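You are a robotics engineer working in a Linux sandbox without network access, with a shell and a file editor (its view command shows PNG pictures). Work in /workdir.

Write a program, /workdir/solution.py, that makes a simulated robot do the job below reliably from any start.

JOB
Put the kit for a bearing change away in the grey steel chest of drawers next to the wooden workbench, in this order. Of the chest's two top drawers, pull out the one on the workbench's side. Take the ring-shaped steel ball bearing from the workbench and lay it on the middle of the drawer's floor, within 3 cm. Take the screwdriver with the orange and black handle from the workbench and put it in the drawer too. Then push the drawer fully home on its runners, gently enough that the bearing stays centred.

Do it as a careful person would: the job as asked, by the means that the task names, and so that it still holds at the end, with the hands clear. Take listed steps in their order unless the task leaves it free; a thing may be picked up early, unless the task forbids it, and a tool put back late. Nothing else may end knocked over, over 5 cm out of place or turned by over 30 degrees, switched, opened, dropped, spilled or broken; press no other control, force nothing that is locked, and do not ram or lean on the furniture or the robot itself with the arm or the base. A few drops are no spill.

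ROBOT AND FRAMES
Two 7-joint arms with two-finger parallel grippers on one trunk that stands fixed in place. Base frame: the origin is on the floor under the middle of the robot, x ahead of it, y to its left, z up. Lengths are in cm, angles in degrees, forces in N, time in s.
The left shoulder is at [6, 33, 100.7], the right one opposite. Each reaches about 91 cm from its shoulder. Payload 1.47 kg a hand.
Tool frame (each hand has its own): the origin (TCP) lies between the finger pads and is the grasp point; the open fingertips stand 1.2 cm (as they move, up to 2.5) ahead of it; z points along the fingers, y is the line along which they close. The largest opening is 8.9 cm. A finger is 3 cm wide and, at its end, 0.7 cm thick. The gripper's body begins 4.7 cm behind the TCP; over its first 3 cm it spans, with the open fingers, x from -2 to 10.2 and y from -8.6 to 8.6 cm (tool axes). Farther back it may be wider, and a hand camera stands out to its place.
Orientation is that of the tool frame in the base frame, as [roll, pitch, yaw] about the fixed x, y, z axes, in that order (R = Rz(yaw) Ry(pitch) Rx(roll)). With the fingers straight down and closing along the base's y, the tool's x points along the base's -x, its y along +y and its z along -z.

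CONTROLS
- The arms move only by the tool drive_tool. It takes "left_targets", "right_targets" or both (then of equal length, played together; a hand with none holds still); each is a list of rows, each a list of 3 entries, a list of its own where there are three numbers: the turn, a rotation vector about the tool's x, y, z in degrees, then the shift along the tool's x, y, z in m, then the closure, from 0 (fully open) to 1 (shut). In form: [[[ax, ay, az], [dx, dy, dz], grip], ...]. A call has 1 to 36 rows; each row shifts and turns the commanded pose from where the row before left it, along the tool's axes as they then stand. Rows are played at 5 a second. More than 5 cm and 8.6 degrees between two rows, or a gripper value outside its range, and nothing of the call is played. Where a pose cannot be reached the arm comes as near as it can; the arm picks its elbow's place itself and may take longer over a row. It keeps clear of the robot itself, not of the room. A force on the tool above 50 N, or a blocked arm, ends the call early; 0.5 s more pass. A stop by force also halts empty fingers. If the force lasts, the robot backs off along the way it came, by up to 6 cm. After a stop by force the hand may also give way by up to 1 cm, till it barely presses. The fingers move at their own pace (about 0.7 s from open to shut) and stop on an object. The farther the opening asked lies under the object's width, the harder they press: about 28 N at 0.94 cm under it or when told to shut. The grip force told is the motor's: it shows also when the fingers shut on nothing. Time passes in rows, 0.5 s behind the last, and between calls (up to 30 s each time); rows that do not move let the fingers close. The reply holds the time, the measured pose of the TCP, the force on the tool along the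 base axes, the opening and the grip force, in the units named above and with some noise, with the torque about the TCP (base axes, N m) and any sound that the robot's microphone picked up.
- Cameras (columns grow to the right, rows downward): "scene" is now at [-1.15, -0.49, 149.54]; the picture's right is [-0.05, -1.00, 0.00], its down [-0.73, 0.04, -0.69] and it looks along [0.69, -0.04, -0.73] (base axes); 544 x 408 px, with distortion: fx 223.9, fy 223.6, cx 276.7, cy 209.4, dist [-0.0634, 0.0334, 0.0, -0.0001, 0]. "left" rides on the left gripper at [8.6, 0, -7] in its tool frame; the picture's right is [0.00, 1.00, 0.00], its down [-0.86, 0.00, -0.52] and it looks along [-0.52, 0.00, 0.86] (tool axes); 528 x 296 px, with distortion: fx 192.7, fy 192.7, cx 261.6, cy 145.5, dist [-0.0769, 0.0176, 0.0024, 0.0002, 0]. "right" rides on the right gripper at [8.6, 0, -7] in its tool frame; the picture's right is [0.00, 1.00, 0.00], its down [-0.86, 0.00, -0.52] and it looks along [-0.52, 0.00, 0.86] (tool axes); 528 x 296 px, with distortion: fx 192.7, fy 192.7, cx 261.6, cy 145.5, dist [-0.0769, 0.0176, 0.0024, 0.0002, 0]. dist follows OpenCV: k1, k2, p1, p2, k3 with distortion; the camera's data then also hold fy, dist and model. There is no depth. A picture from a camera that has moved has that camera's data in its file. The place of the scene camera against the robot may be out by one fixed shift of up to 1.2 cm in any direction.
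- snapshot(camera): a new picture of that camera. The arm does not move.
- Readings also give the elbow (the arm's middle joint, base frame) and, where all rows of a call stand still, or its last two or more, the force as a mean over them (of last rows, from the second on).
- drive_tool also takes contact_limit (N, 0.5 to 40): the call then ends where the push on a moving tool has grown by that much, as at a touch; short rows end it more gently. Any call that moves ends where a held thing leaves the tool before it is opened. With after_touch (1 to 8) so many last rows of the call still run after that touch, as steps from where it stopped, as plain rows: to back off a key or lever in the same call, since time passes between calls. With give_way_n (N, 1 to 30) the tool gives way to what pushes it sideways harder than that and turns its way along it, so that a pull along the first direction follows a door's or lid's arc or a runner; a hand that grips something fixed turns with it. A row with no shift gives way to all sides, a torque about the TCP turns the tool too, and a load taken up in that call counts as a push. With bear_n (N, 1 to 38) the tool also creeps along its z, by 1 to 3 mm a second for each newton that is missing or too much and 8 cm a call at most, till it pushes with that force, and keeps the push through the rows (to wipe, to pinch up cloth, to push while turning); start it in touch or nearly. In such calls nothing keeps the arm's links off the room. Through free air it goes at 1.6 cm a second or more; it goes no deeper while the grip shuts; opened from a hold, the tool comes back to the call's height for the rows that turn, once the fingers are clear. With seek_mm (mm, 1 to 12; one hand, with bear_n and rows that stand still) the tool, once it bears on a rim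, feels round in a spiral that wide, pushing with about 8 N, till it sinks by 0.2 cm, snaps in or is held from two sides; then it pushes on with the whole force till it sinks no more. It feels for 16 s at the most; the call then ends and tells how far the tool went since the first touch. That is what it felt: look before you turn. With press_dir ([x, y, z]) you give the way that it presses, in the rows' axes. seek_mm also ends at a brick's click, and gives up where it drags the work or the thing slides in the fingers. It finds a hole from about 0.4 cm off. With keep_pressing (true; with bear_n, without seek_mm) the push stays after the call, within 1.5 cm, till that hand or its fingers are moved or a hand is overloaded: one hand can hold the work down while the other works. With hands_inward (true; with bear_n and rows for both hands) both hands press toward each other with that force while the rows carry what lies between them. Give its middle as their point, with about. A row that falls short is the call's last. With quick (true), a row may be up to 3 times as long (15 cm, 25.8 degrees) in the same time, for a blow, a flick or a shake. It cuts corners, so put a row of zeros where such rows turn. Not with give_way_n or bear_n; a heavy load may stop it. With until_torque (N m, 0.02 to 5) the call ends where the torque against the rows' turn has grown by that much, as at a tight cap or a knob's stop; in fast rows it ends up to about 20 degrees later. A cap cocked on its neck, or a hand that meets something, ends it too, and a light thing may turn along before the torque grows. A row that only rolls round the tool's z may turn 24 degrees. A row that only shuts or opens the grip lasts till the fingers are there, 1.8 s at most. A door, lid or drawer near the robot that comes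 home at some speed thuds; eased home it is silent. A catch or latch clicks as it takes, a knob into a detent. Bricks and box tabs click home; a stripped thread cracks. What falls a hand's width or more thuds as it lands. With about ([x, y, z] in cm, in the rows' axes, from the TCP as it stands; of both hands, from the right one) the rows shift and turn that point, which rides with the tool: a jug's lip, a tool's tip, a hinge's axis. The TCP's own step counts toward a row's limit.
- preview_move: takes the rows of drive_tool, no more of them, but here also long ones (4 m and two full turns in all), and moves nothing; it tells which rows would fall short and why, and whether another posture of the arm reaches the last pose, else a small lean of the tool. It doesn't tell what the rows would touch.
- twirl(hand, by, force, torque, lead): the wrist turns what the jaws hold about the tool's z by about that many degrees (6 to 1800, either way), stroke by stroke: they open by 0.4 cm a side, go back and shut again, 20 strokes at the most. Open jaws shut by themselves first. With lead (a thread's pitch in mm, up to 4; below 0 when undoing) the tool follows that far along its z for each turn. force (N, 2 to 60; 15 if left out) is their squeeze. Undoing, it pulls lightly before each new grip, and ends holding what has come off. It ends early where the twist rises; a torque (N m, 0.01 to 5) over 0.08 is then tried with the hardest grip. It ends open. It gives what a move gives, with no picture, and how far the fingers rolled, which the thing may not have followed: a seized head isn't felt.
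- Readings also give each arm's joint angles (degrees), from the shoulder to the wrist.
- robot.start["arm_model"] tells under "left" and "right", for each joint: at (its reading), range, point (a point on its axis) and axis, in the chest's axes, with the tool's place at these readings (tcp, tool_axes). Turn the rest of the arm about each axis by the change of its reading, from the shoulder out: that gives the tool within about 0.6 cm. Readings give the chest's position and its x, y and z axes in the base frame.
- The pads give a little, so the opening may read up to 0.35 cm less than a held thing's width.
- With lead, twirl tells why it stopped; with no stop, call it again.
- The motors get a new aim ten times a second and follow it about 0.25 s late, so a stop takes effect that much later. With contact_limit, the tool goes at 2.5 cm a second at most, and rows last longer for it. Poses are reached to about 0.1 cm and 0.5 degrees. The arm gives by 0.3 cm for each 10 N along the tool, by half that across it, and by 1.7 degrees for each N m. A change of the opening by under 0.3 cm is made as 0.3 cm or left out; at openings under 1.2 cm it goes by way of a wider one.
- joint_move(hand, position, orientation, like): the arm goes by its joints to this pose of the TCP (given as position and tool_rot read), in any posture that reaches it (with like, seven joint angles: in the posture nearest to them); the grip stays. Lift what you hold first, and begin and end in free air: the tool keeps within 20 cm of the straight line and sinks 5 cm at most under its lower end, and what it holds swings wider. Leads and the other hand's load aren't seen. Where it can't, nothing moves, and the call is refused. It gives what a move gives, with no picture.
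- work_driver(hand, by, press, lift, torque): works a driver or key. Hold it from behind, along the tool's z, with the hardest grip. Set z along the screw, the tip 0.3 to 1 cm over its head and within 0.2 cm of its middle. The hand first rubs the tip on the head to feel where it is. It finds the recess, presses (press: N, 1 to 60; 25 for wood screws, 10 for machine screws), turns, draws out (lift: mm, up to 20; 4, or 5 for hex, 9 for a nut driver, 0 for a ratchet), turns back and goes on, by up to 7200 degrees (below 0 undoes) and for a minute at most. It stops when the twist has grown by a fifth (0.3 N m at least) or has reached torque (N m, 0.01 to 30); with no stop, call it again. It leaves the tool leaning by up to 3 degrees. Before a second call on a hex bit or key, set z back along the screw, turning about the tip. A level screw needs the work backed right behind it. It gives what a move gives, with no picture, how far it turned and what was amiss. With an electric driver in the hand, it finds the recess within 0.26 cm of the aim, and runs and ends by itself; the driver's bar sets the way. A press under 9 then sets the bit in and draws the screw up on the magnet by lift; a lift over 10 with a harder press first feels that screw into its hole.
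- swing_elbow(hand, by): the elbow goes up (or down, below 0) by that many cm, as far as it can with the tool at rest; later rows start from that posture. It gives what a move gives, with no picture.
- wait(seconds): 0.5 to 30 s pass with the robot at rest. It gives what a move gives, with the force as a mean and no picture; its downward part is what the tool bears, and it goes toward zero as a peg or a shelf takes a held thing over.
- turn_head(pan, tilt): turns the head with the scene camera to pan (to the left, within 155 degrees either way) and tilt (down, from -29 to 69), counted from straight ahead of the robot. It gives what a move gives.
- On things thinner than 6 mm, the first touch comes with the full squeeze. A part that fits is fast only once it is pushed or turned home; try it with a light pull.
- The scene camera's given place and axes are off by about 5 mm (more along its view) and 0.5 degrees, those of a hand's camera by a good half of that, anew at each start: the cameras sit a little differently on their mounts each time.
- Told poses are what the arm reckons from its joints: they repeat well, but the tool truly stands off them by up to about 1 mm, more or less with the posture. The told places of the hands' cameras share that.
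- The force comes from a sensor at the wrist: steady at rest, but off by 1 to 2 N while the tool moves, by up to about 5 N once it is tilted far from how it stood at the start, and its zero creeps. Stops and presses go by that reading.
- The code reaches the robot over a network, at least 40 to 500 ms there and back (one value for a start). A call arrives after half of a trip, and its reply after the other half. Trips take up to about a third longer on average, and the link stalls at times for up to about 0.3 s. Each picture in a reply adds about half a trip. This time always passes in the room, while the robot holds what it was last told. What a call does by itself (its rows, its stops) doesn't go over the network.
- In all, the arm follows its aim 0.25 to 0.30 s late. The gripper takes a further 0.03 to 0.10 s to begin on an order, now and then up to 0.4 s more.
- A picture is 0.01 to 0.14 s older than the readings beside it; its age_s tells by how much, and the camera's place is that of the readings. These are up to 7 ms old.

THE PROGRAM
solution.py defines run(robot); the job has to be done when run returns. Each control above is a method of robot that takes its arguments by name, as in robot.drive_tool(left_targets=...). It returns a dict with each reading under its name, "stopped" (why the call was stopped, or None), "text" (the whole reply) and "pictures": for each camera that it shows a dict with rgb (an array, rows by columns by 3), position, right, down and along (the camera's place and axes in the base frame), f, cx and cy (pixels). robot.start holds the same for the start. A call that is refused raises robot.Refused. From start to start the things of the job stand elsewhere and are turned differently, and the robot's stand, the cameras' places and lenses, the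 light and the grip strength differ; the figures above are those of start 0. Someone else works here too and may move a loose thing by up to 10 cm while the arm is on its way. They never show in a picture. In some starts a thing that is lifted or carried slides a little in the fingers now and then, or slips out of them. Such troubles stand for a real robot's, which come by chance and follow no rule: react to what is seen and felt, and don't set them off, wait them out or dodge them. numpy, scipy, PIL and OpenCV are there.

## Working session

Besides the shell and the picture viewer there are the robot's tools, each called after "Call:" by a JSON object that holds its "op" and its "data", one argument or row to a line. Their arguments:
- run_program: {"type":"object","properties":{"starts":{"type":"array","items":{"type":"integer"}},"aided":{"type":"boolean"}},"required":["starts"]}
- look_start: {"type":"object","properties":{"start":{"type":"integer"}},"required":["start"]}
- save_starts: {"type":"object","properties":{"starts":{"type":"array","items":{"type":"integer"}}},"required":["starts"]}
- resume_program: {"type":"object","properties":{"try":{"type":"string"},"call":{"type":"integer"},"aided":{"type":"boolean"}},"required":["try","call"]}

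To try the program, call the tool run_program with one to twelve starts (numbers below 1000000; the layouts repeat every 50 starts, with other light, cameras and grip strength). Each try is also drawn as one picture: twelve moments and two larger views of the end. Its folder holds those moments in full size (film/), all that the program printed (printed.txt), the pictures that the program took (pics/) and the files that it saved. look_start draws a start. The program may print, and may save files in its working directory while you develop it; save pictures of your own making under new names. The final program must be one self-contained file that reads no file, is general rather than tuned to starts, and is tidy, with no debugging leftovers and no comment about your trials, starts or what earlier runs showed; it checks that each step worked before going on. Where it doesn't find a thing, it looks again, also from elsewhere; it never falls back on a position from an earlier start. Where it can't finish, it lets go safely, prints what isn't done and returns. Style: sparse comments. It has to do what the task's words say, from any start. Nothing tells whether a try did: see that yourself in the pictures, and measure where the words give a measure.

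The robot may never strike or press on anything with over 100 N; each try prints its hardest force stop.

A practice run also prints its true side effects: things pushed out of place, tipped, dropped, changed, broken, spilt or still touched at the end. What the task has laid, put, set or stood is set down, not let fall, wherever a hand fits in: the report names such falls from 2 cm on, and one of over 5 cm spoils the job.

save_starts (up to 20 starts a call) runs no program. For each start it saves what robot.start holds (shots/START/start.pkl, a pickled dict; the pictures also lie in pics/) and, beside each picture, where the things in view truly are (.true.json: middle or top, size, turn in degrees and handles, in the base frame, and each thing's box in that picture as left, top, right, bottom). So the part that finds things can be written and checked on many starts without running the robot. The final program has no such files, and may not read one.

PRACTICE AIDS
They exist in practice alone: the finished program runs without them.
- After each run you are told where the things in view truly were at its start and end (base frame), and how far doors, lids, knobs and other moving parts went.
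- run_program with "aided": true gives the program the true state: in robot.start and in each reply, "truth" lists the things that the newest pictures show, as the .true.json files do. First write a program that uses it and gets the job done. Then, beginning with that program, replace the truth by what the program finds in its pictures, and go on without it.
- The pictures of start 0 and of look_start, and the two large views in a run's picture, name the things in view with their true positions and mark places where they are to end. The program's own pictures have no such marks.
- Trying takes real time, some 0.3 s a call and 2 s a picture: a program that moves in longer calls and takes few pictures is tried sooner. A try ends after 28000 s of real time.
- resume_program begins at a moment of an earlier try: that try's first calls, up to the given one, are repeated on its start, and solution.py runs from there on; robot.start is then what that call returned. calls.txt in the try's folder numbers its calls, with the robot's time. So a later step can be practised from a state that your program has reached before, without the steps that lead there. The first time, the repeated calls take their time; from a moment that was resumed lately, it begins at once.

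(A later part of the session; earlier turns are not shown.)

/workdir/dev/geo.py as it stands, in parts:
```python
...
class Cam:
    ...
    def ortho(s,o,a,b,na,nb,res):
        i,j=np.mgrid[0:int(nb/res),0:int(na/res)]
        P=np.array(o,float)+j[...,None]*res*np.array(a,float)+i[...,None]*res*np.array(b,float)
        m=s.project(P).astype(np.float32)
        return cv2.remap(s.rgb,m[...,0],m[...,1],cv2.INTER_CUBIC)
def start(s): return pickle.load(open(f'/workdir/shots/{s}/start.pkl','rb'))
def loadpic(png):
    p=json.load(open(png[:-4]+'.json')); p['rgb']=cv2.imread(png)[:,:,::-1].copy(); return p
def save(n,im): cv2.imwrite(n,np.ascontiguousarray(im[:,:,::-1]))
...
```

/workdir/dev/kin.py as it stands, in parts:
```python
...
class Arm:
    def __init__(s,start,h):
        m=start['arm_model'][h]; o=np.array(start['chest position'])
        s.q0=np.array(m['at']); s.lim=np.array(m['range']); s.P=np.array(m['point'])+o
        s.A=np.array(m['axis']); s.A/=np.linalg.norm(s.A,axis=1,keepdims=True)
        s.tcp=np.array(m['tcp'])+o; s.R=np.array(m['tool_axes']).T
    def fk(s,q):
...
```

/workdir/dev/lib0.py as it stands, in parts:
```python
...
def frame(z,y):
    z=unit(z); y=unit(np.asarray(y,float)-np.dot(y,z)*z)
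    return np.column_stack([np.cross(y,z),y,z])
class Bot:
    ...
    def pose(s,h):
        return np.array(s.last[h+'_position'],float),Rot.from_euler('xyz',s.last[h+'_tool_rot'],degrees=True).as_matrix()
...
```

View /workdir/dev/t.png

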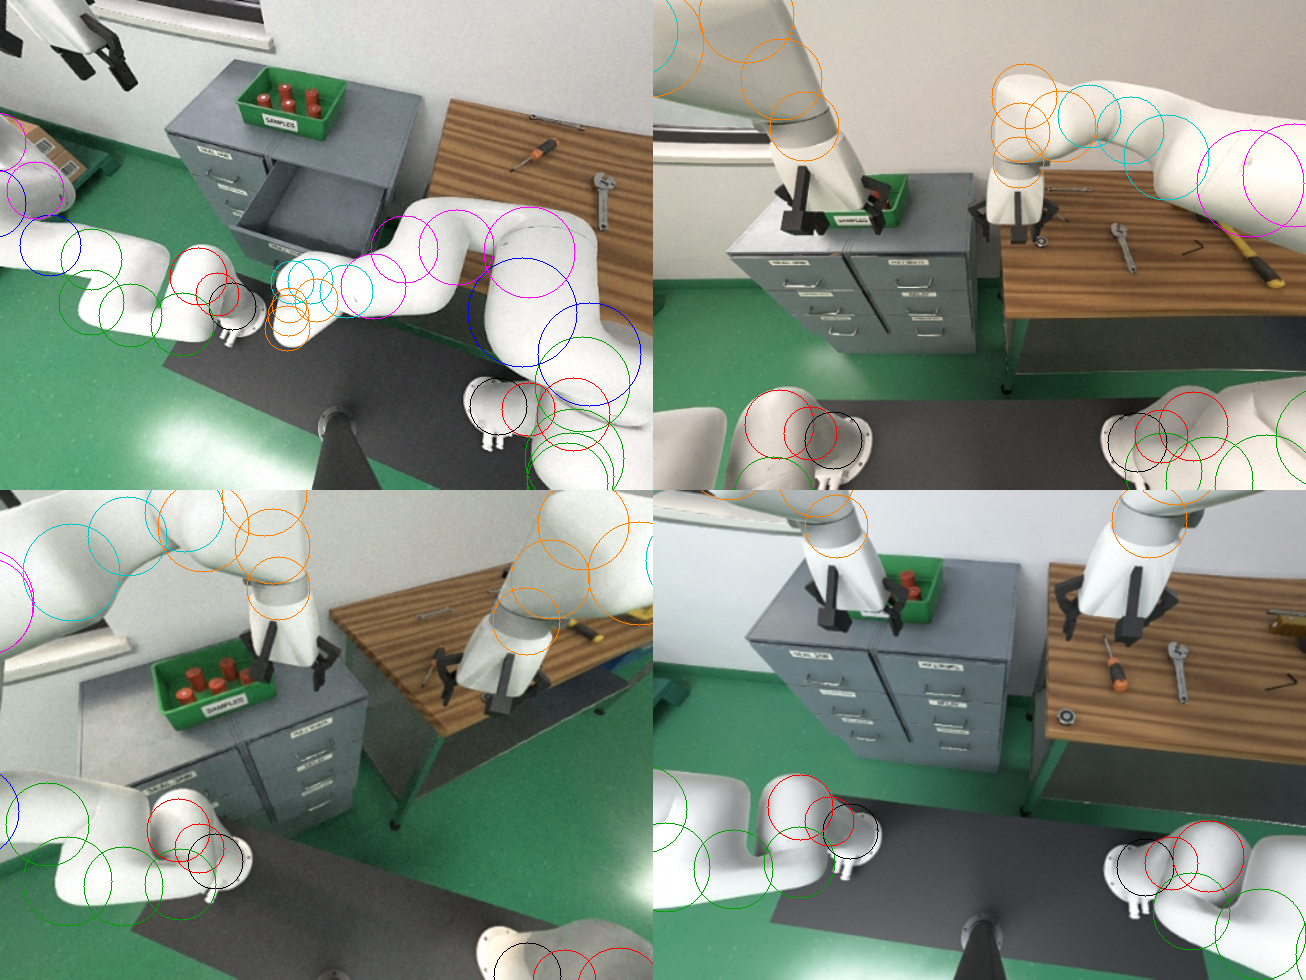

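```bash
cd /workdir
mkdir -p src; cat > src/a_head.py <<'E'
"""Put a ball bearing and a screwdriver away in the top drawer next to the workbench.

Lengths are in cm, angles in degrees, forces in N; positions are in the robot's base frame.
"""
from collections import namedtuple

import cv2
import numpy as np
from scipy import ndimage
from scipy.optimize import minimize
from scipy.spatial.transform import Rotation

# The robot
HANDS = ("left", "right")
MAX_OPENING = 8.87
PLATE_FRONT, PLATE_TOP = 16.0, 74.0
EYE = np.array([8.6, 0.0, -7.0])

# The chest. Depths count from the face of the shut drawers.
CHEST_TOP, CHEST_DEPTH, CHEST_EDGE, COLUMN_PITCH = 88.0, 50.0, 1.1, 41.0
LABEL_HEIGHTS, LABEL_LENGTH, LABEL_WIDTH = (83.8, 65.1, 46.4), 13.2, 2.5
FRONT_HALF_WIDTH, FRONT_BOTTOM, FRONT_TOP, FRONT_THICKNESS = 19.0, 67.5, 86.5, 1.9
BAR_HEIGHT, BAR_STANDOFF, BAR_DIAMETER = 75.0, 3.4, 1.0
FLOOR_HEIGHT, FLOOR_HALF_WIDTH, FLOOR_LENGTH, WALL_TOP = 69.4, 17.4, 42.6, 85.3
FLOOR_MIDDLE = FRONT_THICKNESS + FLOOR_LENGTH / 2
TRAVEL = 33.7

# The workbench and the kit
BENCH_TOP = 90.0
BEARING_DIAMETER, BEARING_HEIGHT = 4.2, 1.2
HANDLE_DIAMETER = 3.1
DRIVER_BUTT, DRIVER_TIP = -4.6, 15.8  # along the screwdriver, from the middle of its handle

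UP = np.array([0.0, 0.0, 1.0])


class Trouble(Exception):
    """A step that cannot be done."""


# ---------------------------------------------------------------- geometry

def unit(v):
    v = np.asarray(v, float)
    return v / np.linalg.norm(v, axis=-1, keepdims=True)


def heading(angle):
    a = np.radians(angle)
    return np.stack([np.cos(a), np.sin(a), np.zeros_like(a)], -1)


def azimuth(v):
    return np.degrees(np.arctan2(v[..., 1], v[..., 0]))


def wrap(angle):
    return (angle + 180) % 360 - 180


def turn(axis, angle):
    """Rotation matrices about the axis x, y or z."""
    a = np.radians(np.asarray(angle, float))
    i, j = {"x": (1, 2), "y": (2, 0), "z": (0, 1)}[axis]
    r = np.zeros(a.shape + (3, 3))
    r[..., 3 - i - j, 3 - i - j] = 1
    r[..., i, i] = r[..., j, j] = np.cos(a)
    r[..., j, i], r[..., i, j] = np.sin(a), -np.sin(a)
    return r


def apply(r, v):
    return (r @ np.asarray(v, float)[..., None])[..., 0]


def transposed(r):
    return np.swapaxes(r, -1, -2)


def downward(facing, lean=0.0, roll=0.0):
    """Fingers down with the camera on the side `facing`; the wrist leans to that side and rolls across it."""
    return turn("z", facing) @ turn("x", roll) @ turn("y", lean) @ turn("x", 180)


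def tip_length(opening):
    """How far the fingertips stand ahead of the TCP; they swing forward as they close."""
    return 1.2 + 5.5 * (np.sqrt(1 - ((opening / 2 - 0.9) / 5.5) ** 2) - 0.764)


E
cat > src/b_arm.py <<'E'
# ---------------------------------------------------------------- arm model

# Spheres round the links of the right arm: (link, place in its frame, radius)
LINK_SPHERES = [
    (0, (0, 0, 0), 5.8), (0, (0, 0, -10), 5.5), (0, (0, 0, -20), 6.3),
    (1, (0, 9, 0), 5.5), (1, (0, 9, 8), 5.2), (1, (0, 8, 14), 5.2), (1, (0, 1, 17), 5.2),
    (2, (0, 0, 23), 5.0),
    (3, (0, 0, 0), 5.2), (3, (0, -7, 0), 5.2), (3, (-3.5, -7.5, 7), 5.0), (3, (-7, -7, 13), 5.0),
    (3, (-7.7, 0, 15), 4.6),
    (4, (0, 0, -12.5), 4.6), (4, (0, -3.5, -6.5), 4.2), (4, (0, -5, 0), 4.3),
    (5, (0, 1, 0), 4.5), (5, (-7.6, 0, -1.5), 4.6), (5, (-7.6, 0, 3.5), 4.6), (5, (-7.6, 0, 8), 4.6)]
BASE_SPHERES = 4


def hand_spheres(opening):
    """Spheres (x, y, z, radius) round the gripper and its camera in the tool frame, without the fingers."""
    knuckle = 3.2 + 0.42 * opening
    return np.array([(0, 0, -13.5, 4.6), (0, 2, -9.5, 3.8), (0, -2, -9.5, 3.8), (0, knuckle, -5.8, 1.7),
                     (0, -knuckle, -5.8, 1.7), (8.6, 0, -7, 2.0), (6, 0, -10.5, 1.8)])


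class Arm:
    """Kinematics of one arm for batches of postures; the joints turn about z, y, z, y, z, y, z."""

    def __init__(self, start, hand):
        model = start["arm_model"][hand]
        self.limits = np.array(model["range"], float)
        origin = np.array(start["chest position"], float)
        rot, shift, points, axes = np.eye(3), np.zeros(3), [], []
        for point, axis, angle in zip(np.array(model["point"]), unit(model["axis"]), model["at"]):
            points.append(rot @ point + shift)
            axes.append(rot @ axis)
            back = Rotation.from_rotvec(-angle * axis, degrees=True).as_matrix()
            rot, shift = rot @ back, shift + rot @ (point - back @ point)
        self.sign = np.sign(np.sum(axes, axis=1))
        self.shoulder = points[0] + origin
        self.upper, self.fore = points[3] - points[0], points[4] - points[3]
        to_tcp = rot @ model["tcp"] + shift - points[4]
        self.offset, self.tool = to_tcp * [1, 0, 0], to_tcp * [0, 0, 1]
        self.mount = np.round(rot @ np.array(model["tool_axes"]).T)
        mirror = [1, -1, 1] if hand == "left" else [1, 1, 1]
        self.sphere_link = np.array([s[0] for s in LINK_SPHERES])
        self.sphere_place = np.array([s[1] for s in LINK_SPHERES], float) * mirror
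        self.sphere_radius = np.array([s[2] for s in LINK_SPHERES])

    def forward(self, q):
        """The TCP, the tool's rotation, and the origin and rotation of each link."""
        angles = np.asarray(q, float) * self.sign
        rot, place = np.eye(3), np.broadcast_to(self.shoulder, angles.shape[:-1] + (3,))
        steps = {3: self.upper, 4: self.fore, 6: self.offset}
        places, rots = [], []
        for k, axis in enumerate("zyzyzyz"):
            if k in steps:
                place = place + rot @ steps[k]
            rot = rot @ turn(axis, angles[..., k])
            places.append(place)
            rots.append(rot)
        return place + rot @ self.tool, rot @ self.mount, np.stack(places, -2), np.stack(rots, -3)

    def postures(self, p, r, step=5):
        """Elbow-up postures that reach the poses, in closed form for each angle of the last joint.

        Returns the postures and, for each, the index of its pose.
        """
        last = np.arange(-165, 166, step, dtype=float)
        index, a7 = np.repeat(np.arange(len(p)), len(last)), np.tile(last, len(p))
        r6 = r[index] @ self.mount.T @ turn("z", -a7)
        v = apply(transposed(r6), self.shoulder - p[index]) + self.tool + self.offset
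        lu, lf = np.linalg.norm(self.upper), np.linalg.norm(self.fore)
        bend = (np.sum(v * v, -1) - lu ** 2 - lf ** 2) / (2 * lu * lf)
        straight = np.arctan2(self.upper[0], self.upper[2]) - np.arctan2(self.fore[0], self.fore[2])
        a4 = np.degrees(straight + np.arccos(np.clip(bend, -1, 1)))
        u = -self.fore - apply(turn("y", -a4), self.upper)
        ratio = u[:, 2] / np.hypot(v[:, 0], v[:, 2])
        found = []
        for branch in (1, -1):
            a6 = wrap(np.degrees(np.arctan2(-v[:, 0], v[:, 2]) + branch * np.arccos(np.clip(ratio, -1, 1))))
            a5 = wrap(azimuth(u) - azimuth(apply(turn("y", a6), v)))
            r3 = r6 @ turn("y", -a6) @ turn("z", -a5) @ turn("y", -a4)
            for side in (1, -1):
                a2 = side * np.degrees(np.arccos(np.clip(r3[:, 2, 2], -1, 1)))
                a1 = azimuth(side * r3[:, :, 2])
                a3 = azimuth(side * r3[:, 2, :] * [-1, 1, 1])
                q = np.stack([a1, a2, a3, a4, a5, a6, a7], -1) * self.sign
                ok = (np.abs(bend) < 1) & (np.abs(ratio) < 1) & (self.slack(q) > 0)
                ok &= (np.abs(a3) < 90) & (np.abs(a5) < 135) & (a6 > 0) & (np.abs(a2) < 85)
                found.append((q[ok], index[ok]))
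        return np.concatenate([f[0] for f in found]), np.concatenate([f[1] for f in found])

    def slack(self, q):
        """Degrees left to the nearest joint stop or to the stretched elbow."""
        stops = np.minimum(q - self.limits[:, 0], self.limits[:, 1] - q).min(-1)
        return np.minimum(stops, q[..., 3] - 24)

    def follow(self, q, p, r):
        """The postures that the least joint motion gives for nearby poses, and by how much they miss."""
        for _ in range(4):
            tcp, rot, places, rots = self.forward(q)
            axes = np.stack([rots[:, k, :, 1 if k % 2 else 2] * self.sign[k] for k in range(7)], 1)
            jacobian = np.concatenate([np.cross(axes, tcp[:, None] - places), 20 * axes], -1)
            error = np.concatenate([p - tcp, 10 * np.cross(transposed(rot), transposed(r)).sum(1)], -1)
            gram = transposed(jacobian) @ jacobian + 0.1 * np.eye(6)
            q = q + np.clip(np.degrees(jacobian @ np.linalg.solve(gram, error[..., None]))[..., 0], -15, 15)
        return q, np.linalg.norm(error, axis=-1)

    def spheres(self, q, extra):
        """Centres and radii of the spheres round the arm, then of `extra` ones given in the tool frame."""
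        tcp, rot, places, rots = self.forward(q)
        links = places[..., self.sphere_link, :] + apply(rots[..., self.sphere_link, :, :], self.sphere_place)
        hand = tcp[..., None, :] + apply(rot[..., None, :, :], extra[..., :3])
        return np.concatenate([links, hand], -2), np.r_[self.sphere_radius, extra[..., 3]]


E
cat src/a_head.py src/b_arm.py > dev/sol.py; cd dev; python3 - <<'E'
from sol import *; from geo import start
import re,time
np.set_printoptions(precision=1,suppress=True,linewidth=160)
st=start(0); A={h:Arm(st,h) for h in HANDS}
for h in HANDS:
    a=A[h]; q=np.array(st[h+'_joint angles']); p,r,_,_=a.forward(q); print(p,st[h+'_position'],a.sign,a.upper,a.fore,a.offset,a.tool)
    Q,i=a.postures(p[None],r[None]); P,R,_,_=a.forward(Q); print(len(Q),np.abs(P-p).max(),np.abs(R-r).max()); print(Q)
for f in ('006','007'):
  last={h:np.array(st[h+'_joint angles']) for h in HANDS}
  for l in open(f'/workdir/runs/{f}_start0/printed.txt'):
    m=re.match(r'(left|right) t .* q (\[.*?\])',l)
    if not m: continue
    h=m[1]; q1=np.array(eval(m[2])); a=A[h]; q=last[h][None]
    p0,r0,_,_=a.forward(q[0]); p1,r1,_,_=a.forward(q1); rv=Rotation.from_matrix(r0.T@r1).as_rotvec()
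    for t in np.linspace(0,1,21)[1:]:
        q,e=a.follow(q,(p0+t*(p1-p0))[None],(r0@Rotation.from_rotvec(t*rv).as_matrix())[None])
    if np.linalg.norm(p1-p0)>5: print(h,'moved',round(np.linalg.norm(p1-p0)),'dq',q1-last[h],'err',q[0]-q1)
    last[h]=q1
E
```

```text
[ 31.7  23.1 114.9] [31.68, 23.06, 114.9] [-1.  1. -1.  1. -1.  1. -1.] [ 5.3  0.  29.3] [-7.8 -0.  34.3] [-7.6  0.   0. ] [-0.   0.  24.7]
28 2.516167327826224e-07 3.3306690738754696e-16
[[ -45.8  -51.4   32.9  116.6   26.6  107.9  165. ]
 [ -53.1  -55.1   34.4  115.9   29.8  111.   160. ]
 [ -60.   -59.    35.2  115.3   33.   114.4  155. ]
 [ -66.8  -63.    35.3  114.5   35.9  118.2  150. ]
 [ -73.3  -67.    34.8  113.7   38.5  122.3  145. ]
 [ -79.8  -70.9   33.8  112.8   41.   126.6  140. ]
 [ -86.1  -74.6   32.2  111.9   43.   131.1  135. ]
 [ -92.3  -78.    30.2  111.    44.8  135.6  130. ]
 [ -98.3  -81.1   27.9  110.1   46.1  140.1  125. ]
 [-104.2  -83.7   25.3  109.1   47.1  144.5  120. ]
 [ 143.7  -82.6  -26.5  109.5  -46.7  142.5  -80. ]
 [ 137.8  -79.7  -28.9  110.5  -45.6  138.1  -85. ]
 [ 131.6  -76.5  -31.1  111.4  -44.1  133.5  -90. ]
 [ 125.4  -72.9  -33.   112.4  -42.1  129.   -95. ]
 [ 119.   -69.2  -34.3  113.2  -39.9  124.6 -100. ]
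 [ 112.5  -65.2  -35.1  114.1  -37.4  120.4 -105. ]
 [ 105.9  -61.2  -35.4  114.9  -34.6  116.4 -110. ]
 [  99.   -57.3  -34.9  115.6  -31.6  112.8 -115. ]
 [  92.   -53.4  -33.8  116.2  -28.4  109.5 -120. ]
 [  84.5  -49.8  -32.   116.8  -25.   106.6 -125. ]
 [  76.7  -46.5  -29.4  117.4  -21.6  104.1 -130. ]
 [  68.3  -43.5  -26.   117.8  -18.   101.9 -135. ]
 [  59.3  -40.9  -21.8  118.2  -14.3  100.2 -140. ]
 [  49.8  -38.8  -16.8  118.5  -10.6   98.9 -145. ]
 [  39.8  -37.3  -11.1  118.7   -6.8   98.  -150. ]
 [  29.3  -36.4   -5.   118.8   -3.    97.5 -155. ]
 [  18.7  -36.3    1.4  118.8    0.9   97.4 -160. ]
 [   8.1  -36.8    7.7  118.7    4.7   97.7 -165. ]]
[ 37.6 -11.  118.1] [37.57, -11.02, 118.1] [1. 1. 1. 1. 1. 1. 1.] [ 5.2 -0.  29.3] [-7.8  0.  34.2] [-7.6 -0.   0. ] [-0.  -0.  24.7]
23 6.788791040435171e-08 7.224039075270916e-16
[[ -35.6  -26.7   49.4   95.1   20.4  102.2 -165. ]
 [ -24.4  -21.9   43.8   95.6   15.2  100.3 -160. ]
 [  -9.5  -17.9   34.3   95.9   10.1   98.9 -155. ]
 [  10.7  -15.    19.2   96.1    4.9   98.1 -150. ]
 [  35.9  -14.    -0.9   96.1   -0.2   97.9 -145. ]
 [  60.8  -15.2  -20.7   96.1   -5.4   98.2 -140. ]
 [  80.6  -18.2  -35.3   95.9  -10.5   99.  -135. ]
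 [  95.1  -22.3  -44.4   95.5  -15.6  100.4 -130. ]
 [ 106.1  -27.1  -49.7   95.1  -20.8  102.4 -125. ]
 [ 114.9  -32.3  -52.4   94.5  -26.   105.  -120. ]
 [ 122.5  -37.9  -53.4   93.8  -31.2  108.3 -115. ]
 [ 129.4  -43.7  -53.    93.   -36.5  112.2 -110. ]
 [ 136.1  -49.6  -51.5   92.1  -41.8  116.8 -105. ]
 [ 142.9  -55.7  -48.9   91.1  -47.3  122.2 -100. ]
 [ 149.9  -61.8  -45.1   90.   -52.9  128.5  -95. ]
 [ 157.5  -67.9  -40.2   88.8  -58.8  135.7  -90. ]
 [ 166.   -73.6  -33.9   87.5  -65.1  143.9  -85. ]
 [-170.2  -83.3  -13.    84.6  -83.4  167.   -75. ]
 [-118.5  -83.    14.6   84.7   82.   165.4  145. ]
 [-105.3  -78.4   26.4   86.2   71.7  152.7  150. ]
 [ -95.5  -73.1   34.5   87.6   64.6  143.2  155. ]
 [ -87.1  -67.4   40.7   88.9   58.3  135.   160. ]
 [ -79.6  -61.3   45.5   90.1   52.4  127.9  165. ]]
right moved 49 dq [ 13.1 -63.1  -5.9   4.4 -36.1  52.3 -13.6] err [-22.5   8.2  -7.4   3.7   2.5 -13.7 -21.3]
left moved 37 dq [ 16.2 -26.2 -15.1 -30.4 -42.5  38.8 -29.7] err [-18.9  13.7  -9.3   3.   13.  -15.6 -13.2]
left moved 44 dq [ 19.7  -1.2 -22.2  52.3   4.  -47.7  51.3] err [ 0.2 -0.3 -0.  -0.  -0.2  0.3  0.2]
left moved 12 dq [  0.7  -1.3 -19.5   9.1 -16.6 -12.7   3.1] err [-0.  0. -0.  0.  0. -0. -0.]
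left moved 10 dq [  6.6  -1.  -20.7   0.3 -18.2  -9.5   5.1] err [-0.  -0.1  0.  -0.  -0.1  0.1  0. ]
left moved 14 dq [ 17.    4.1  15.9 -10.5  18.    7.8   7.5] err [ 0.1 -0.5  0.1 -0.  -0.3  0.5  0.1]
left moved 31 dq [-24.1  -2.7  43.2 -16.6  28.3  37.2 -18.6] err [-0.4  0.3 -0.   0.   0.2 -0.3 -0.3]
right moved 47 dq [ 30.3  37.2 -32.8  21.4   8.9 -63.5  28.3] err [-0.1  0.1  0.1  0.   0.1 -0.1 -0.1]
right moved 9 dq [  0.7   0.6  -8.8  11.7  -5.2 -14.5   1. ] err [ 0.1 -0.1 -0.  -0.  -0.1  0.1  0.1]
right moved 35 dq [  75.   -15.6  -59.  -111.5  -15.1   39.8  -43.1] err [-1.   0.6 -0.3  1.9  1.  -0.7  0.5]
left moved 37 dq [ 16.  -26.3 -15.3 -30.4 -42.2  38.6 -29.7] err [-18.6  13.6  -9.3   2.9  12.9 -15.4 -13.2]
right moved 35 dq [  7.4  18.1  14.9  31.7 -65.6 -75.4 -15.5] err [ 2.  -0.  -2.   0.   0.1 -0.1 -0.1]
right moved 17 dq [  2.7  31.4  -6.9 -22.1 -23.2  -5.9  24.4] err [-2.  -0.1  2.4  0.  -0.8  1.1 -0.1]
right moved 6 dq [ -2.4  11.5  -0.2 -11.5  -1.7  -2.2   0.4] err [ 0.2  0.  -0.3 -0.   0.1 -0.1  0. ]
right moved 6 dq [ 5.9 -3.6  0.6  6.   0.6  3.9  4.5] err [-1.1 -0.   1.3  0.  -0.4  0.6 -0.1]
right moved 6 dq [ 4.6 -2.8  2.9  4.5  2.   5.4  3. ] err [ 0.4  0.  -0.4 -0.   0.1 -0.2  0. ]
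right moved 25 dq [ -1.8 -48.8   5.3  25.8  32.6   5.6 -32. ] err [ 2.1  0.1 -2.  -0.1 -0.5  0.4  0.3]
right moved 39 dq [-18.4  -3.3 -34.4 -37.9  48.2  51.4   4.3] err [-0.7  0.1  0.5  0.   0.2 -0.  -0.2]
left moved 36 dq [ 18.1  19.2  -6.1  21.1  24.4 -31.3  40.5] err [ 0.3 -0.2 -0.  -0.  -0.2  0.1  0.2]
left moved 17 dq [ -4.8 -10.4 -11.1  28.7 -11.5 -20.3   4.4] err [-0.  0.  0.  0.  0. -0. -0.]
left moved 15 dq [  3.6   2.6 -23.6  12.8 -18.3 -20.9   4.8] err [ 0. -0. -0. -0. -0.  0.  0.]
left moved 8 dq [ 10.1   1.9 -19.6   0.5 -14.6 -10.4   6.3] err [-0.  -0.1  0.  -0.  -0.   0.   0. ]
left moved 28 dq [-19.5  -2.   53.6 -14.6  41.7  35.9 -15.5] err [-0.1  0.1  0.   0.   0.  -0.1 -0.1]
```

```bash
cd /workdir; cat > src/c_vision.py <<'E'
# ---------------------------------------------------------------- vision

class Picture:
    """A camera picture that can be sampled at points of the room."""

    def __init__(self, data, opening=None):
        self.eye = np.array(data["position"], float)
        self.axes = np.array([data["right"], data["down"], data["along"]], float)
        self.focal = np.array([data["f"], data.get("fy", data["f"])])
        self.centre = np.array([data["cx"], data["cy"]])
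        self.distortion = data.get("dist", np.zeros(5))
        rgb = cv2.GaussianBlur(np.asarray(data["rgb"], np.float32), (0, 0), 0.5)
        red, green, blue = np.moveaxis(np.log(rgb + 12), -1, 0)
        self.light = np.log(rgb.mean(-1) + 12)
        self.warmth = red - blue
        self.redness = red - green
        if opening is not None:
            self.hide_fingers(opening)

    def hide_fingers(self, opening):
        rows, columns = np.indices(self.light.shape)
        across, down = (columns - self.centre[0]) / self.focal[0], (rows - self.centre[1]) / self.focal[1]
        hidden = (down > 0.62) | ((down > 0.08) & (np.abs(across) > (opening / 2 - 0.4) / 13)
                                  & (np.abs(across) < opening / 26 + 1.8 * down))
        for layer in (self.light, self.warmth, self.redness):
            layer[hidden] = np.nan

    def pixels(self, points):
        c = (points - self.eye) @ self.axes.T
        x, y = (c[..., k] / np.maximum(c[..., 2], 1e-3) for k in (0, 1))
        k1, k2, p1, p2, k3 = self.distortion
        r2 = np.minimum(x * x + y * y, 4)
        gain = 1 + r2 * (k1 + r2 * (k2 + r2 * k3))
        u = x * gain + 2 * p1 * x * y + p2 * (r2 + 2 * x * x)
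        v = y * gain + p1 * (r2 + 2 * y * y) + 2 * p2 * x * y
        return np.where((c[..., 2:] > 1) & (r2[..., None] < 4), np.stack([u, v], -1) * self.focal + self.centre, -9)

    def sample(self, layer, points):
        """The layer where the points appear; NaN where they are out of sight."""
        uv = self.pixels(points)
        return ndimage.map_coordinates(layer, [uv[..., 1], uv[..., 0]], order=1, cval=np.nan)

    def wood(self, points):
        return (self.sample(self.warmth, points) > 0.38) & (self.sample(self.redness, points) > 0.08)


def level_grid(low, high, z, step):
    x, y = np.meshgrid(np.arange(low[0], high[0], step), np.arange(low[1], high[1], step), indexing="ij")
    return np.stack([x, y, np.full_like(x, z)], -1)


def climb(score, start, steps):
    """The nearest maximum of score."""
    start = np.asarray(start, float)
    simplex = np.vstack([start, start + np.diag(steps)])
    best = minimize(lambda v: -score(v), start, method="Nelder-Mead",
                    options={"initial_simplex": simplex, "xatol": 0.01, "fatol": 1e-5})
    return best.x, -best.fun


def label_contrast(picture, pose, inset):
    """How much brighter each drawer label is than its surround, for a chest front at (x, y, yaw)."""
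    along = np.linspace(-0.45, 0.45, 14) * LABEL_LENGTH
    sides = [(a, s * LABEL_WIDTH / 2, 0, s) for a in along for s in (1, -1)]
    ends = [(s * LABEL_LENGTH / 2, h, s, 0) for h in np.linspace(-0.8, 0.8, 5) for s in (1, -1)]
    rim = np.array(sides + ends)
    middles = np.array([(side * COLUMN_PITCH / 2, z) for z in LABEL_HEIGHTS for side in (1, -1)])
    face = np.array([heading(pose[2] + 90), UP])
    inner, outer = (picture.sample(picture.light, [pose[0], pose[1], 0]
                                   + (middles[:, None] + rim[:, :2] + s * inset * rim[:, 2:]) @ face) for s in (-1, 1))
    return np.clip(np.nan_to_num(inner - outer), -0.3, 0.8).mean(1)


def fit_chest(picture, pose, insets):
    weights = np.repeat([1.0, 0.6, 0.2], 2)
    for inset in insets:
        pose, _ = climb(lambda v: weights @ label_contrast(picture, v, inset), pose, [inset, inset, 1.5 * inset])
    return pose, label_contrast(picture, pose, 0.6)


def find_chest(picture):
    """The middle of the chest's front and its yaw, from the pattern of white labels; None if it isn't seen."""
    grid = level_grid((15, -100), (125, 100), 0, 0.5)
    stripes = np.zeros(grid.shape[:2], np.float32)
    for z, weight in zip(LABEL_HEIGHTS, (1.0, 0.6, 0.4)):
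        above, high, low, below = (picture.sample(picture.light, grid + (z + dz) * UP) for dz in (2.3, 0.6, -0.6, -2.3))
        stripes += weight * np.clip(np.nan_to_num((high + low) / 2 - np.maximum(above, below)), 0, 0.4)
    line = np.arange(-36, 36.1, 0.5)
    on_label = np.abs(np.abs(line) - COLUMN_PITCH / 2) < LABEL_LENGTH / 2
    pattern = np.where(on_label, 1 / on_label.sum(), -1 / (~on_label).sum())
    guesses = []
    for yaw in np.arange(-80, 81, 2.0):
        kernel = np.zeros((147, 147), np.float32)
        cells = np.round(73 + 2 * line[:, None] * heading(yaw + 90)[:2]).astype(int)
        np.add.at(kernel, tuple(cells.T), pattern)
        match = cv2.filter2D(stripes, -1, kernel, borderType=cv2.BORDER_CONSTANT)
        peak = np.unravel_index(match.argmax(), match.shape)
        guesses.append((match[peak], (*grid[peak][:2], yaw)))
    fits = [fit_chest(picture, pose, (0.9, 0.6)) for _, pose in sorted(guesses, reverse=True)[:4]]
    pose, contrast = max(fits, key=lambda fit: fit[1].sum())
    return pose if contrast[:2].min() > 0.08 and contrast.sum() > 0.5 else None


E
cat src/a_head.py src/b_arm.py src/c_vision.py > dev/sol.py; cd dev; cat > t_chest.py <<'E'
from sol import *; from geo import start,pickle
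import time
np.set_printoptions(precision=2,suppress=True,linewidth=160)
T=pickle.load(open('truth.pkl','rb'))
def true_pose(s):
    d=T[s%50]['spares chest pull wheel drawer']; ax=-unit(d['axis']); yaw=azimuth(ax)
    p=np.array(d['handles'][0])+3.4*ax+20.5*heading(yaw+90); return np.array([p[0],p[1],yaw])
if __name__=='__main__':
  for s in range(50):
    st=start(s); t=time.time(); pic=Picture(st['pictures']['scene']); p=find_chest(pic); tp=true_pose(s)
    out=f"{s} {time.time()-t:.1f}s "+(f"{p-tp} {label_contrast(pic,p,.6).sum():.2f}" if p is not None else f'None {fit_chest(pic,tp,(.9,.6))[1]}')
    pl=Picture(st['pictures']['left'],8.87); q,c=fit_chest(pl,tp if p is None else p,(1.0,.5,.25))
    print(out,'| hand',q-tp,c)
E
python3 t_chest.py
```

```text
0 0.6s [ 0.5  -0.79  0.11] 2.13 | hand [-0.08 -0.38  0.19] [0.25 0.38 0.29 0.32 0.08 0.19]
1 0.6s [-0.82 -0.12 -0.19] 1.99 | hand [ 0.08 -0.48  0.09] [0.32 0.51 0.39 0.39 0.07 0.28]
2 0.6s [ 0.12  1.01 -0.1 ] 2.00 | hand [ 0.25 -0.62  0.14] [0.34 0.38 0.29 0.32 0.1  0.05]
3 0.6s [-0.56  1.42  0.23] 2.10 | hand [ 0.17 -0.33  0.02] [0.31 0.43 0.27 0.31 0.08 0.1 ]
4 0.6s [ 0.66  1.46 -0.3 ] 2.02 | hand [-0.49 -0.5  -0.19] [0.27 0.36 0.22 0.27 0.09 0.12]
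5 0.6s [ 1.99 -0.11 -0.76] 2.39 | hand [0.02 0.01 0.25] [0.28 0.36 0.11 0.15 0.07 0.04]
6 0.6s [ 1.54  0.51 -0.49] 2.20 | hand [-0.51 -0.56  0.17] [0.15 0.44 0.19 0.27 0.1  0.11]
7 0.6s [ 2.34  1.55 -0.04] 2.42 | hand [4.2  0.88 0.26] [ 0.27  0.27 -0.01  0.08  0.01 -0.  ]
8 0.6s [ 0.15  0.38 -0.18] 2.38 | hand [-0.49  0.17 -0.04] [0.29 0.42 0.23 0.18 0.1  0.  ]
9 0.6s [2.06 0.9  0.19] 1.98 | hand [-0.36  0.46 -0.09] [0.24 0.42 0.25 0.23 0.14 0.2 ]
10 0.6s [ 1.88 -0.06  0.16] 2.36 | hand [-0.06 -0.29 -0.17] [0.27 0.41 0.18 0.2  0.07 0.02]
11 0.6s [ 0.25  0.35 -0.43] 1.91 | hand [ 0.03 -0.1  -0.07] [0.37 0.4  0.3  0.35 0.21 0.18]
12 0.6s [2.06 0.34 0.52] 1.37 | hand [1.02 0.28 2.98] [ 0.16  0.09  0.14 -0.01  0.09 -0.02]
13 0.6s [-0.4   0.25  0.01] 2.36 | hand [0.24 0.22 0.39] [0.27 0.37 0.24 0.21 0.11 0.08]
14 0.6s [ 1.36 -0.02 -0.1 ] 2.06 | hand [-0.24  0.15  0.2 ] [0.29 0.44 0.27 0.43 0.19 0.25]
15 0.6s [-1.23  0.13 -0.02] 2.02 | hand [ 0.17 -0.52 -0.08] [0.28 0.48 0.28 0.32 0.11 0.22]
16 0.6s [-0.83  0.81 -0.62] 2.13 | hand [-0.02 -0.13  0.09] [0.23 0.39 0.2  0.26 0.1  0.08]
17 0.6s [1.26 1.18 0.24] 2.24 | hand [ 0.52  0.05 -0.04] [0.32 0.43 0.24 0.28 0.14 0.11]
18 0.6s None [0.01 0.47 0.22 0.43 0.25 0.4 ] | hand [-0.07 -0.56  0.43] [0.26 0.44 0.18 0.2  0.11 0.01]
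19 0.6s [ 2.29  0.48 -0.6 ] 2.10 | hand [-0.09 -0.42  0.01] [0.28 0.44 0.26 0.36 0.13 0.26]
20 0.6s [ 1.58 -0.02  0.26] 2.30 | hand [-0.08  0.29  2.23] [ 0.39  0.19  0.28  0.12  0.04 -0.  ]
21 0.6s [1.23 1.1  0.16] 2.11 | hand [-0.32  0.15  0.2 ] [0.19 0.26 0.19 0.25 0.1  0.15]
22 0.6s [ 1.26 -0.27 -0.24] 2.56 | hand [ 0.3   0.06 -0.06] [0.   0.4  0.28 0.35 0.18 0.3 ]
23 0.6s [ 1.77  1.02 -0.23] 2.07 | hand [ 0.59 -0.1   0.18] [0.26 0.46 0.22 0.38 0.08 0.12]
24 0.6s [ 2.9   0.96 -0.81] 1.95 | hand [ 3.34 -1.2  -0.51] [ 0.28  0.19  0.01  0.11  0.   -0.  ]
25 0.6s [ 2.07 -0.26  0.26] 1.96 | hand [ 0.49 -1.06  2.06] [ 0.28  0.11  0.27  0.04  0.09 -0.04]
26 0.6s [-0.54  0.44  0.88] 1.96 | hand [-0.33  0.35  0.25] [0.31 0.4  0.24 0.31 0.12 0.11]
27 0.6s None [0.07 0.32 0.43 0.39 0.28 0.32] | hand [-0.17  0.24 -0.46] [0.   0.31 0.13 0.27 0.18 0.24]
28 0.6s [ 0.63 -1.45 -0.28] 2.15 | hand [-0.05 -0.19 -0.08] [ 0.37  0.35  0.32  0.28  0.12 -0.03]
29 0.6s [ 0.1  -1.29 -0.29] 1.97 | hand [ 0.07 -0.   -0.  ] [0.29 0.42 0.27 0.33 0.1  0.16]
30 0.6s [0.4  1.03 0.04] 2.02 | hand [-0.45 -1.17 -0.02] [0.37 0.34 0.19 0.3  0.21 0.1 ]
31 0.6s None [0.01 0.4  0.11 0.36 0.09 0.15] | hand [ 0.09 -0.19  0.08] [0.28 0.44 0.24 0.26 0.14 0.2 ]
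32 0.6s [0.51 1.14 0.31] 2.12 | hand [ 0.   -0.32  0.11] [0.17 0.39 0.17 0.29 0.11 0.17]
33 0.6s [ 0.11 -0.69 -0.1 ] 1.72 | hand [ 0.   -0.26 -0.27] [0.29 0.38 0.24 0.25 0.11 0.08]
34 0.6s [0.2  0.87 0.03] 1.58 | hand [ 0.01 -0.04  0.37] [0.16 0.31 0.12 0.18 0.1  0.03]
35 0.6s [-0.7   0.11 -0.72] 1.87 | hand [ 0.02 -0.21  0.04] [0.28 0.49 0.24 0.35 0.18 0.15]
36 0.6s [0.45 0.3  0.4 ] 2.18 | hand [ 0.83 -0.13 -0.24] [0.22 0.32 0.08 0.21 0.11 0.1 ]
37 0.6s [ 0.49  0.63 -0.32] 2.29 | hand [-0.12 -0.12 -0.07] [0.19 0.39 0.22 0.32 0.17 0.25]
38 0.6s [ 1.29 -0.57 -0.39] 2.35 | hand [-0.3  -0.18 -0.06] [0.21 0.37 0.24 0.39 0.13 0.17]
39 0.6s [ 0.65 -0.33  0.2 ] 2.29 | hand [-0.09 -0.84  0.17] [0.39 0.26 0.31 0.29 0.16 0.18]
40 0.6s [ 0.89 -0.67  0.36] 1.66 | hand [ 1.09 -0.79  2.13] [ 0.14  0.1   0.13 -0.04  0.09 -0.02]
41 0.6s [ 0.51  0.43 -0.06] 2.22 | hand [-0.47 -0.61  0.35] [0.32 0.43 0.21 0.27 0.12 0.13]
42 0.6s [ 0.03 -0.88 -0.6 ] 1.94 | hand [ 0.11 -0.14 -0.14] [0.32 0.41 0.18 0.23 0.1  0.02]
43 0.6s [ 0.48 -1.08  0.1 ] 1.95 | hand [ 0.56 -0.35 -0.38] [0.35 0.44 0.34 0.38 0.16 0.22]
44 0.6s [-0.78  1.03 -0.05] 1.90 | hand [ 0.29  0.04 -0.52] [0.26 0.39 0.27 0.34 0.18 0.14]
45 0.6s [-0.06  0.65  0.05] 1.83 | hand [-0.08  0.1  -0.13] [0.12 0.4  0.1  0.08 0.13 0.17]
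46 0.6s [-0.69 -0.02 -0.14] 2.01 | hand [-0.32 -0.5  -0.25] [0.15 0.4  0.19 0.3  0.07 0.1 ]
47 0.6s [ 2.3   0.17 -0.32] 1.88 | hand [ 1.   -0.35  0.32] [0.4  0.44 0.41 0.43 0.11 0.3 ]
48 0.6s [ 0.39 -0.59 -0.18] 2.14 | hand [-0.21 -0.05 -0.32] [0.31 0.46 0.27 0.19 0.13 0.1 ]
49 0.6s [1.54 2.02 0.63] 1.83 | hand [ 0.36  2.12 -0.42] [0.17 0.18 0.14 0.14 0.08 0.06]
```

```bash
cd /workdir/dev; python3 - <<'E'
from geo import *
T=pickle.load(open('truth.pkl','rb'))
rows=[]
for cam in ('scene','right'):
  B=[];S=[]
  for s in range(50):
    c=Cam(start(s)['pictures'][cam]); b=np.array(T[s]['ball bearing']['centre']); w=T[s]['cross screwdriver']
    names=[t['name'] for t in json.load(open(f'../shots/{s}/pics/000_{cam}.true.json'))['things']]
    if 'ball bearing' in names: B.append(c.ortho([b[0]+5,b[1]+5,91.2],[0,-1,0],[-1,0,0],10,10,0.125))
    a=np.radians(w['yaw']); u=np.array([np.cos(a),np.sin(a),0]); v=np.array([np.sin(a),-np.cos(a),0])
    if 'cross screwdriver' in names: S.append(c.ortho(np.array(w['handles'][0])-7.5*u-4*v+[0,0,0.],u,v,25,8,0.125))
  rows+= [np.hstack(B[:20]),np.hstack(B[20:40])]+[np.hstack(S[8*k:8*k+8]) for k in range(3)]
save('t.png',np.vstack(rows))
E
```

```text
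(no output)
```

View /workdir/dev/t.png

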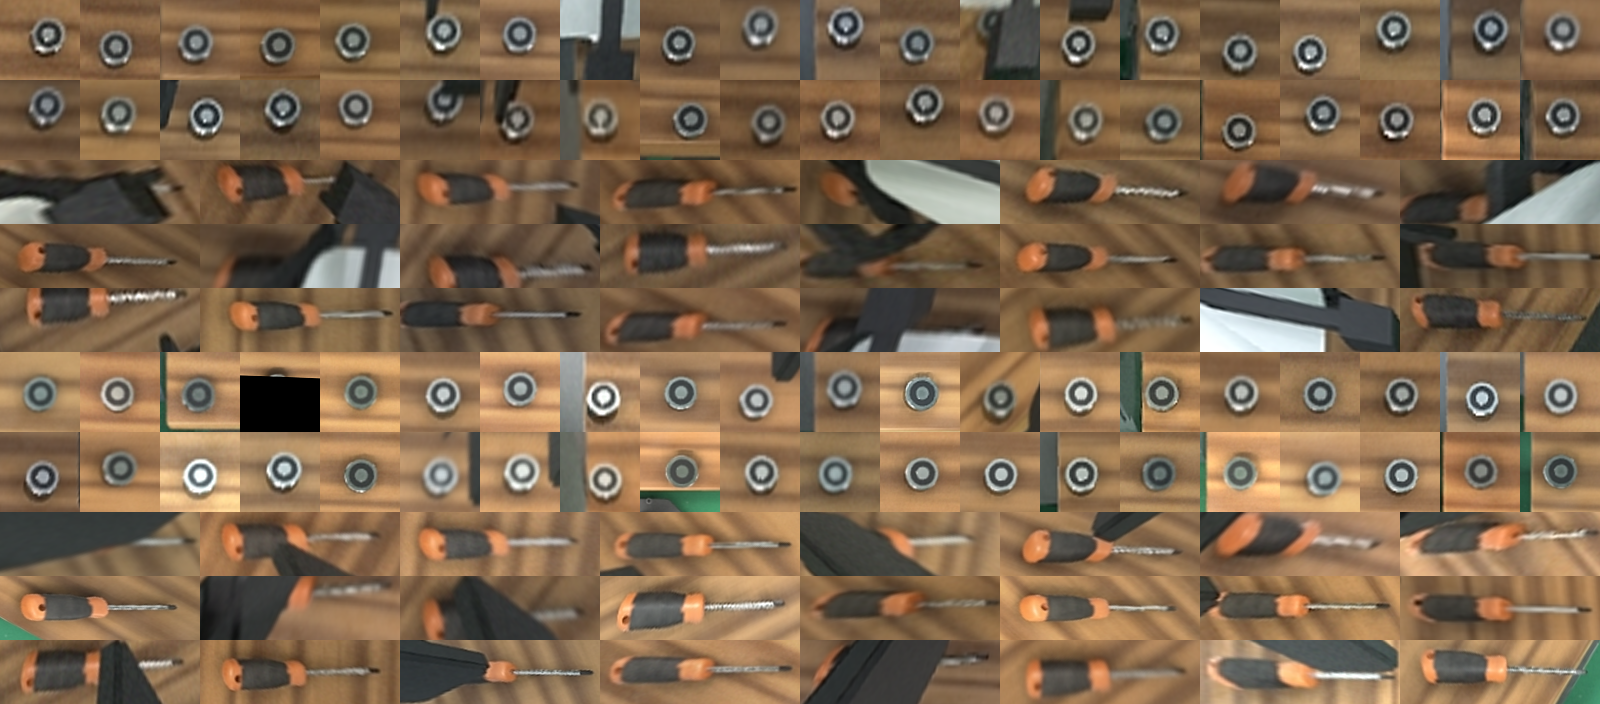

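```bash
cd /workdir/dev; python3 - <<'E'
from geo import *
d='/workdir/runs/006_start0/pics/'
c=Cam(loadpic(d+'026_right.png')); a=np.radians(144); u=np.array([np.cos(a),np.sin(a),0]); v=np.array([np.sin(a),-np.cos(a),0])
A=grid(c.ortho(np.array([79.2,-35.2,92.3])-8*u-4*v,u,v,26,8,0.025),0.025,-8,1,-4,1,1)
c=Cam(loadpic(d+'022_right.png'))
B=grid(c.ortho([44.6,-14,91.2],[0,-1,0],[-1,0,0],8,8,0.025),0.025,-4,1,-4,1,1)
save('t.png',np.hstack([A,B]))
E
```

```text
(no output)
```

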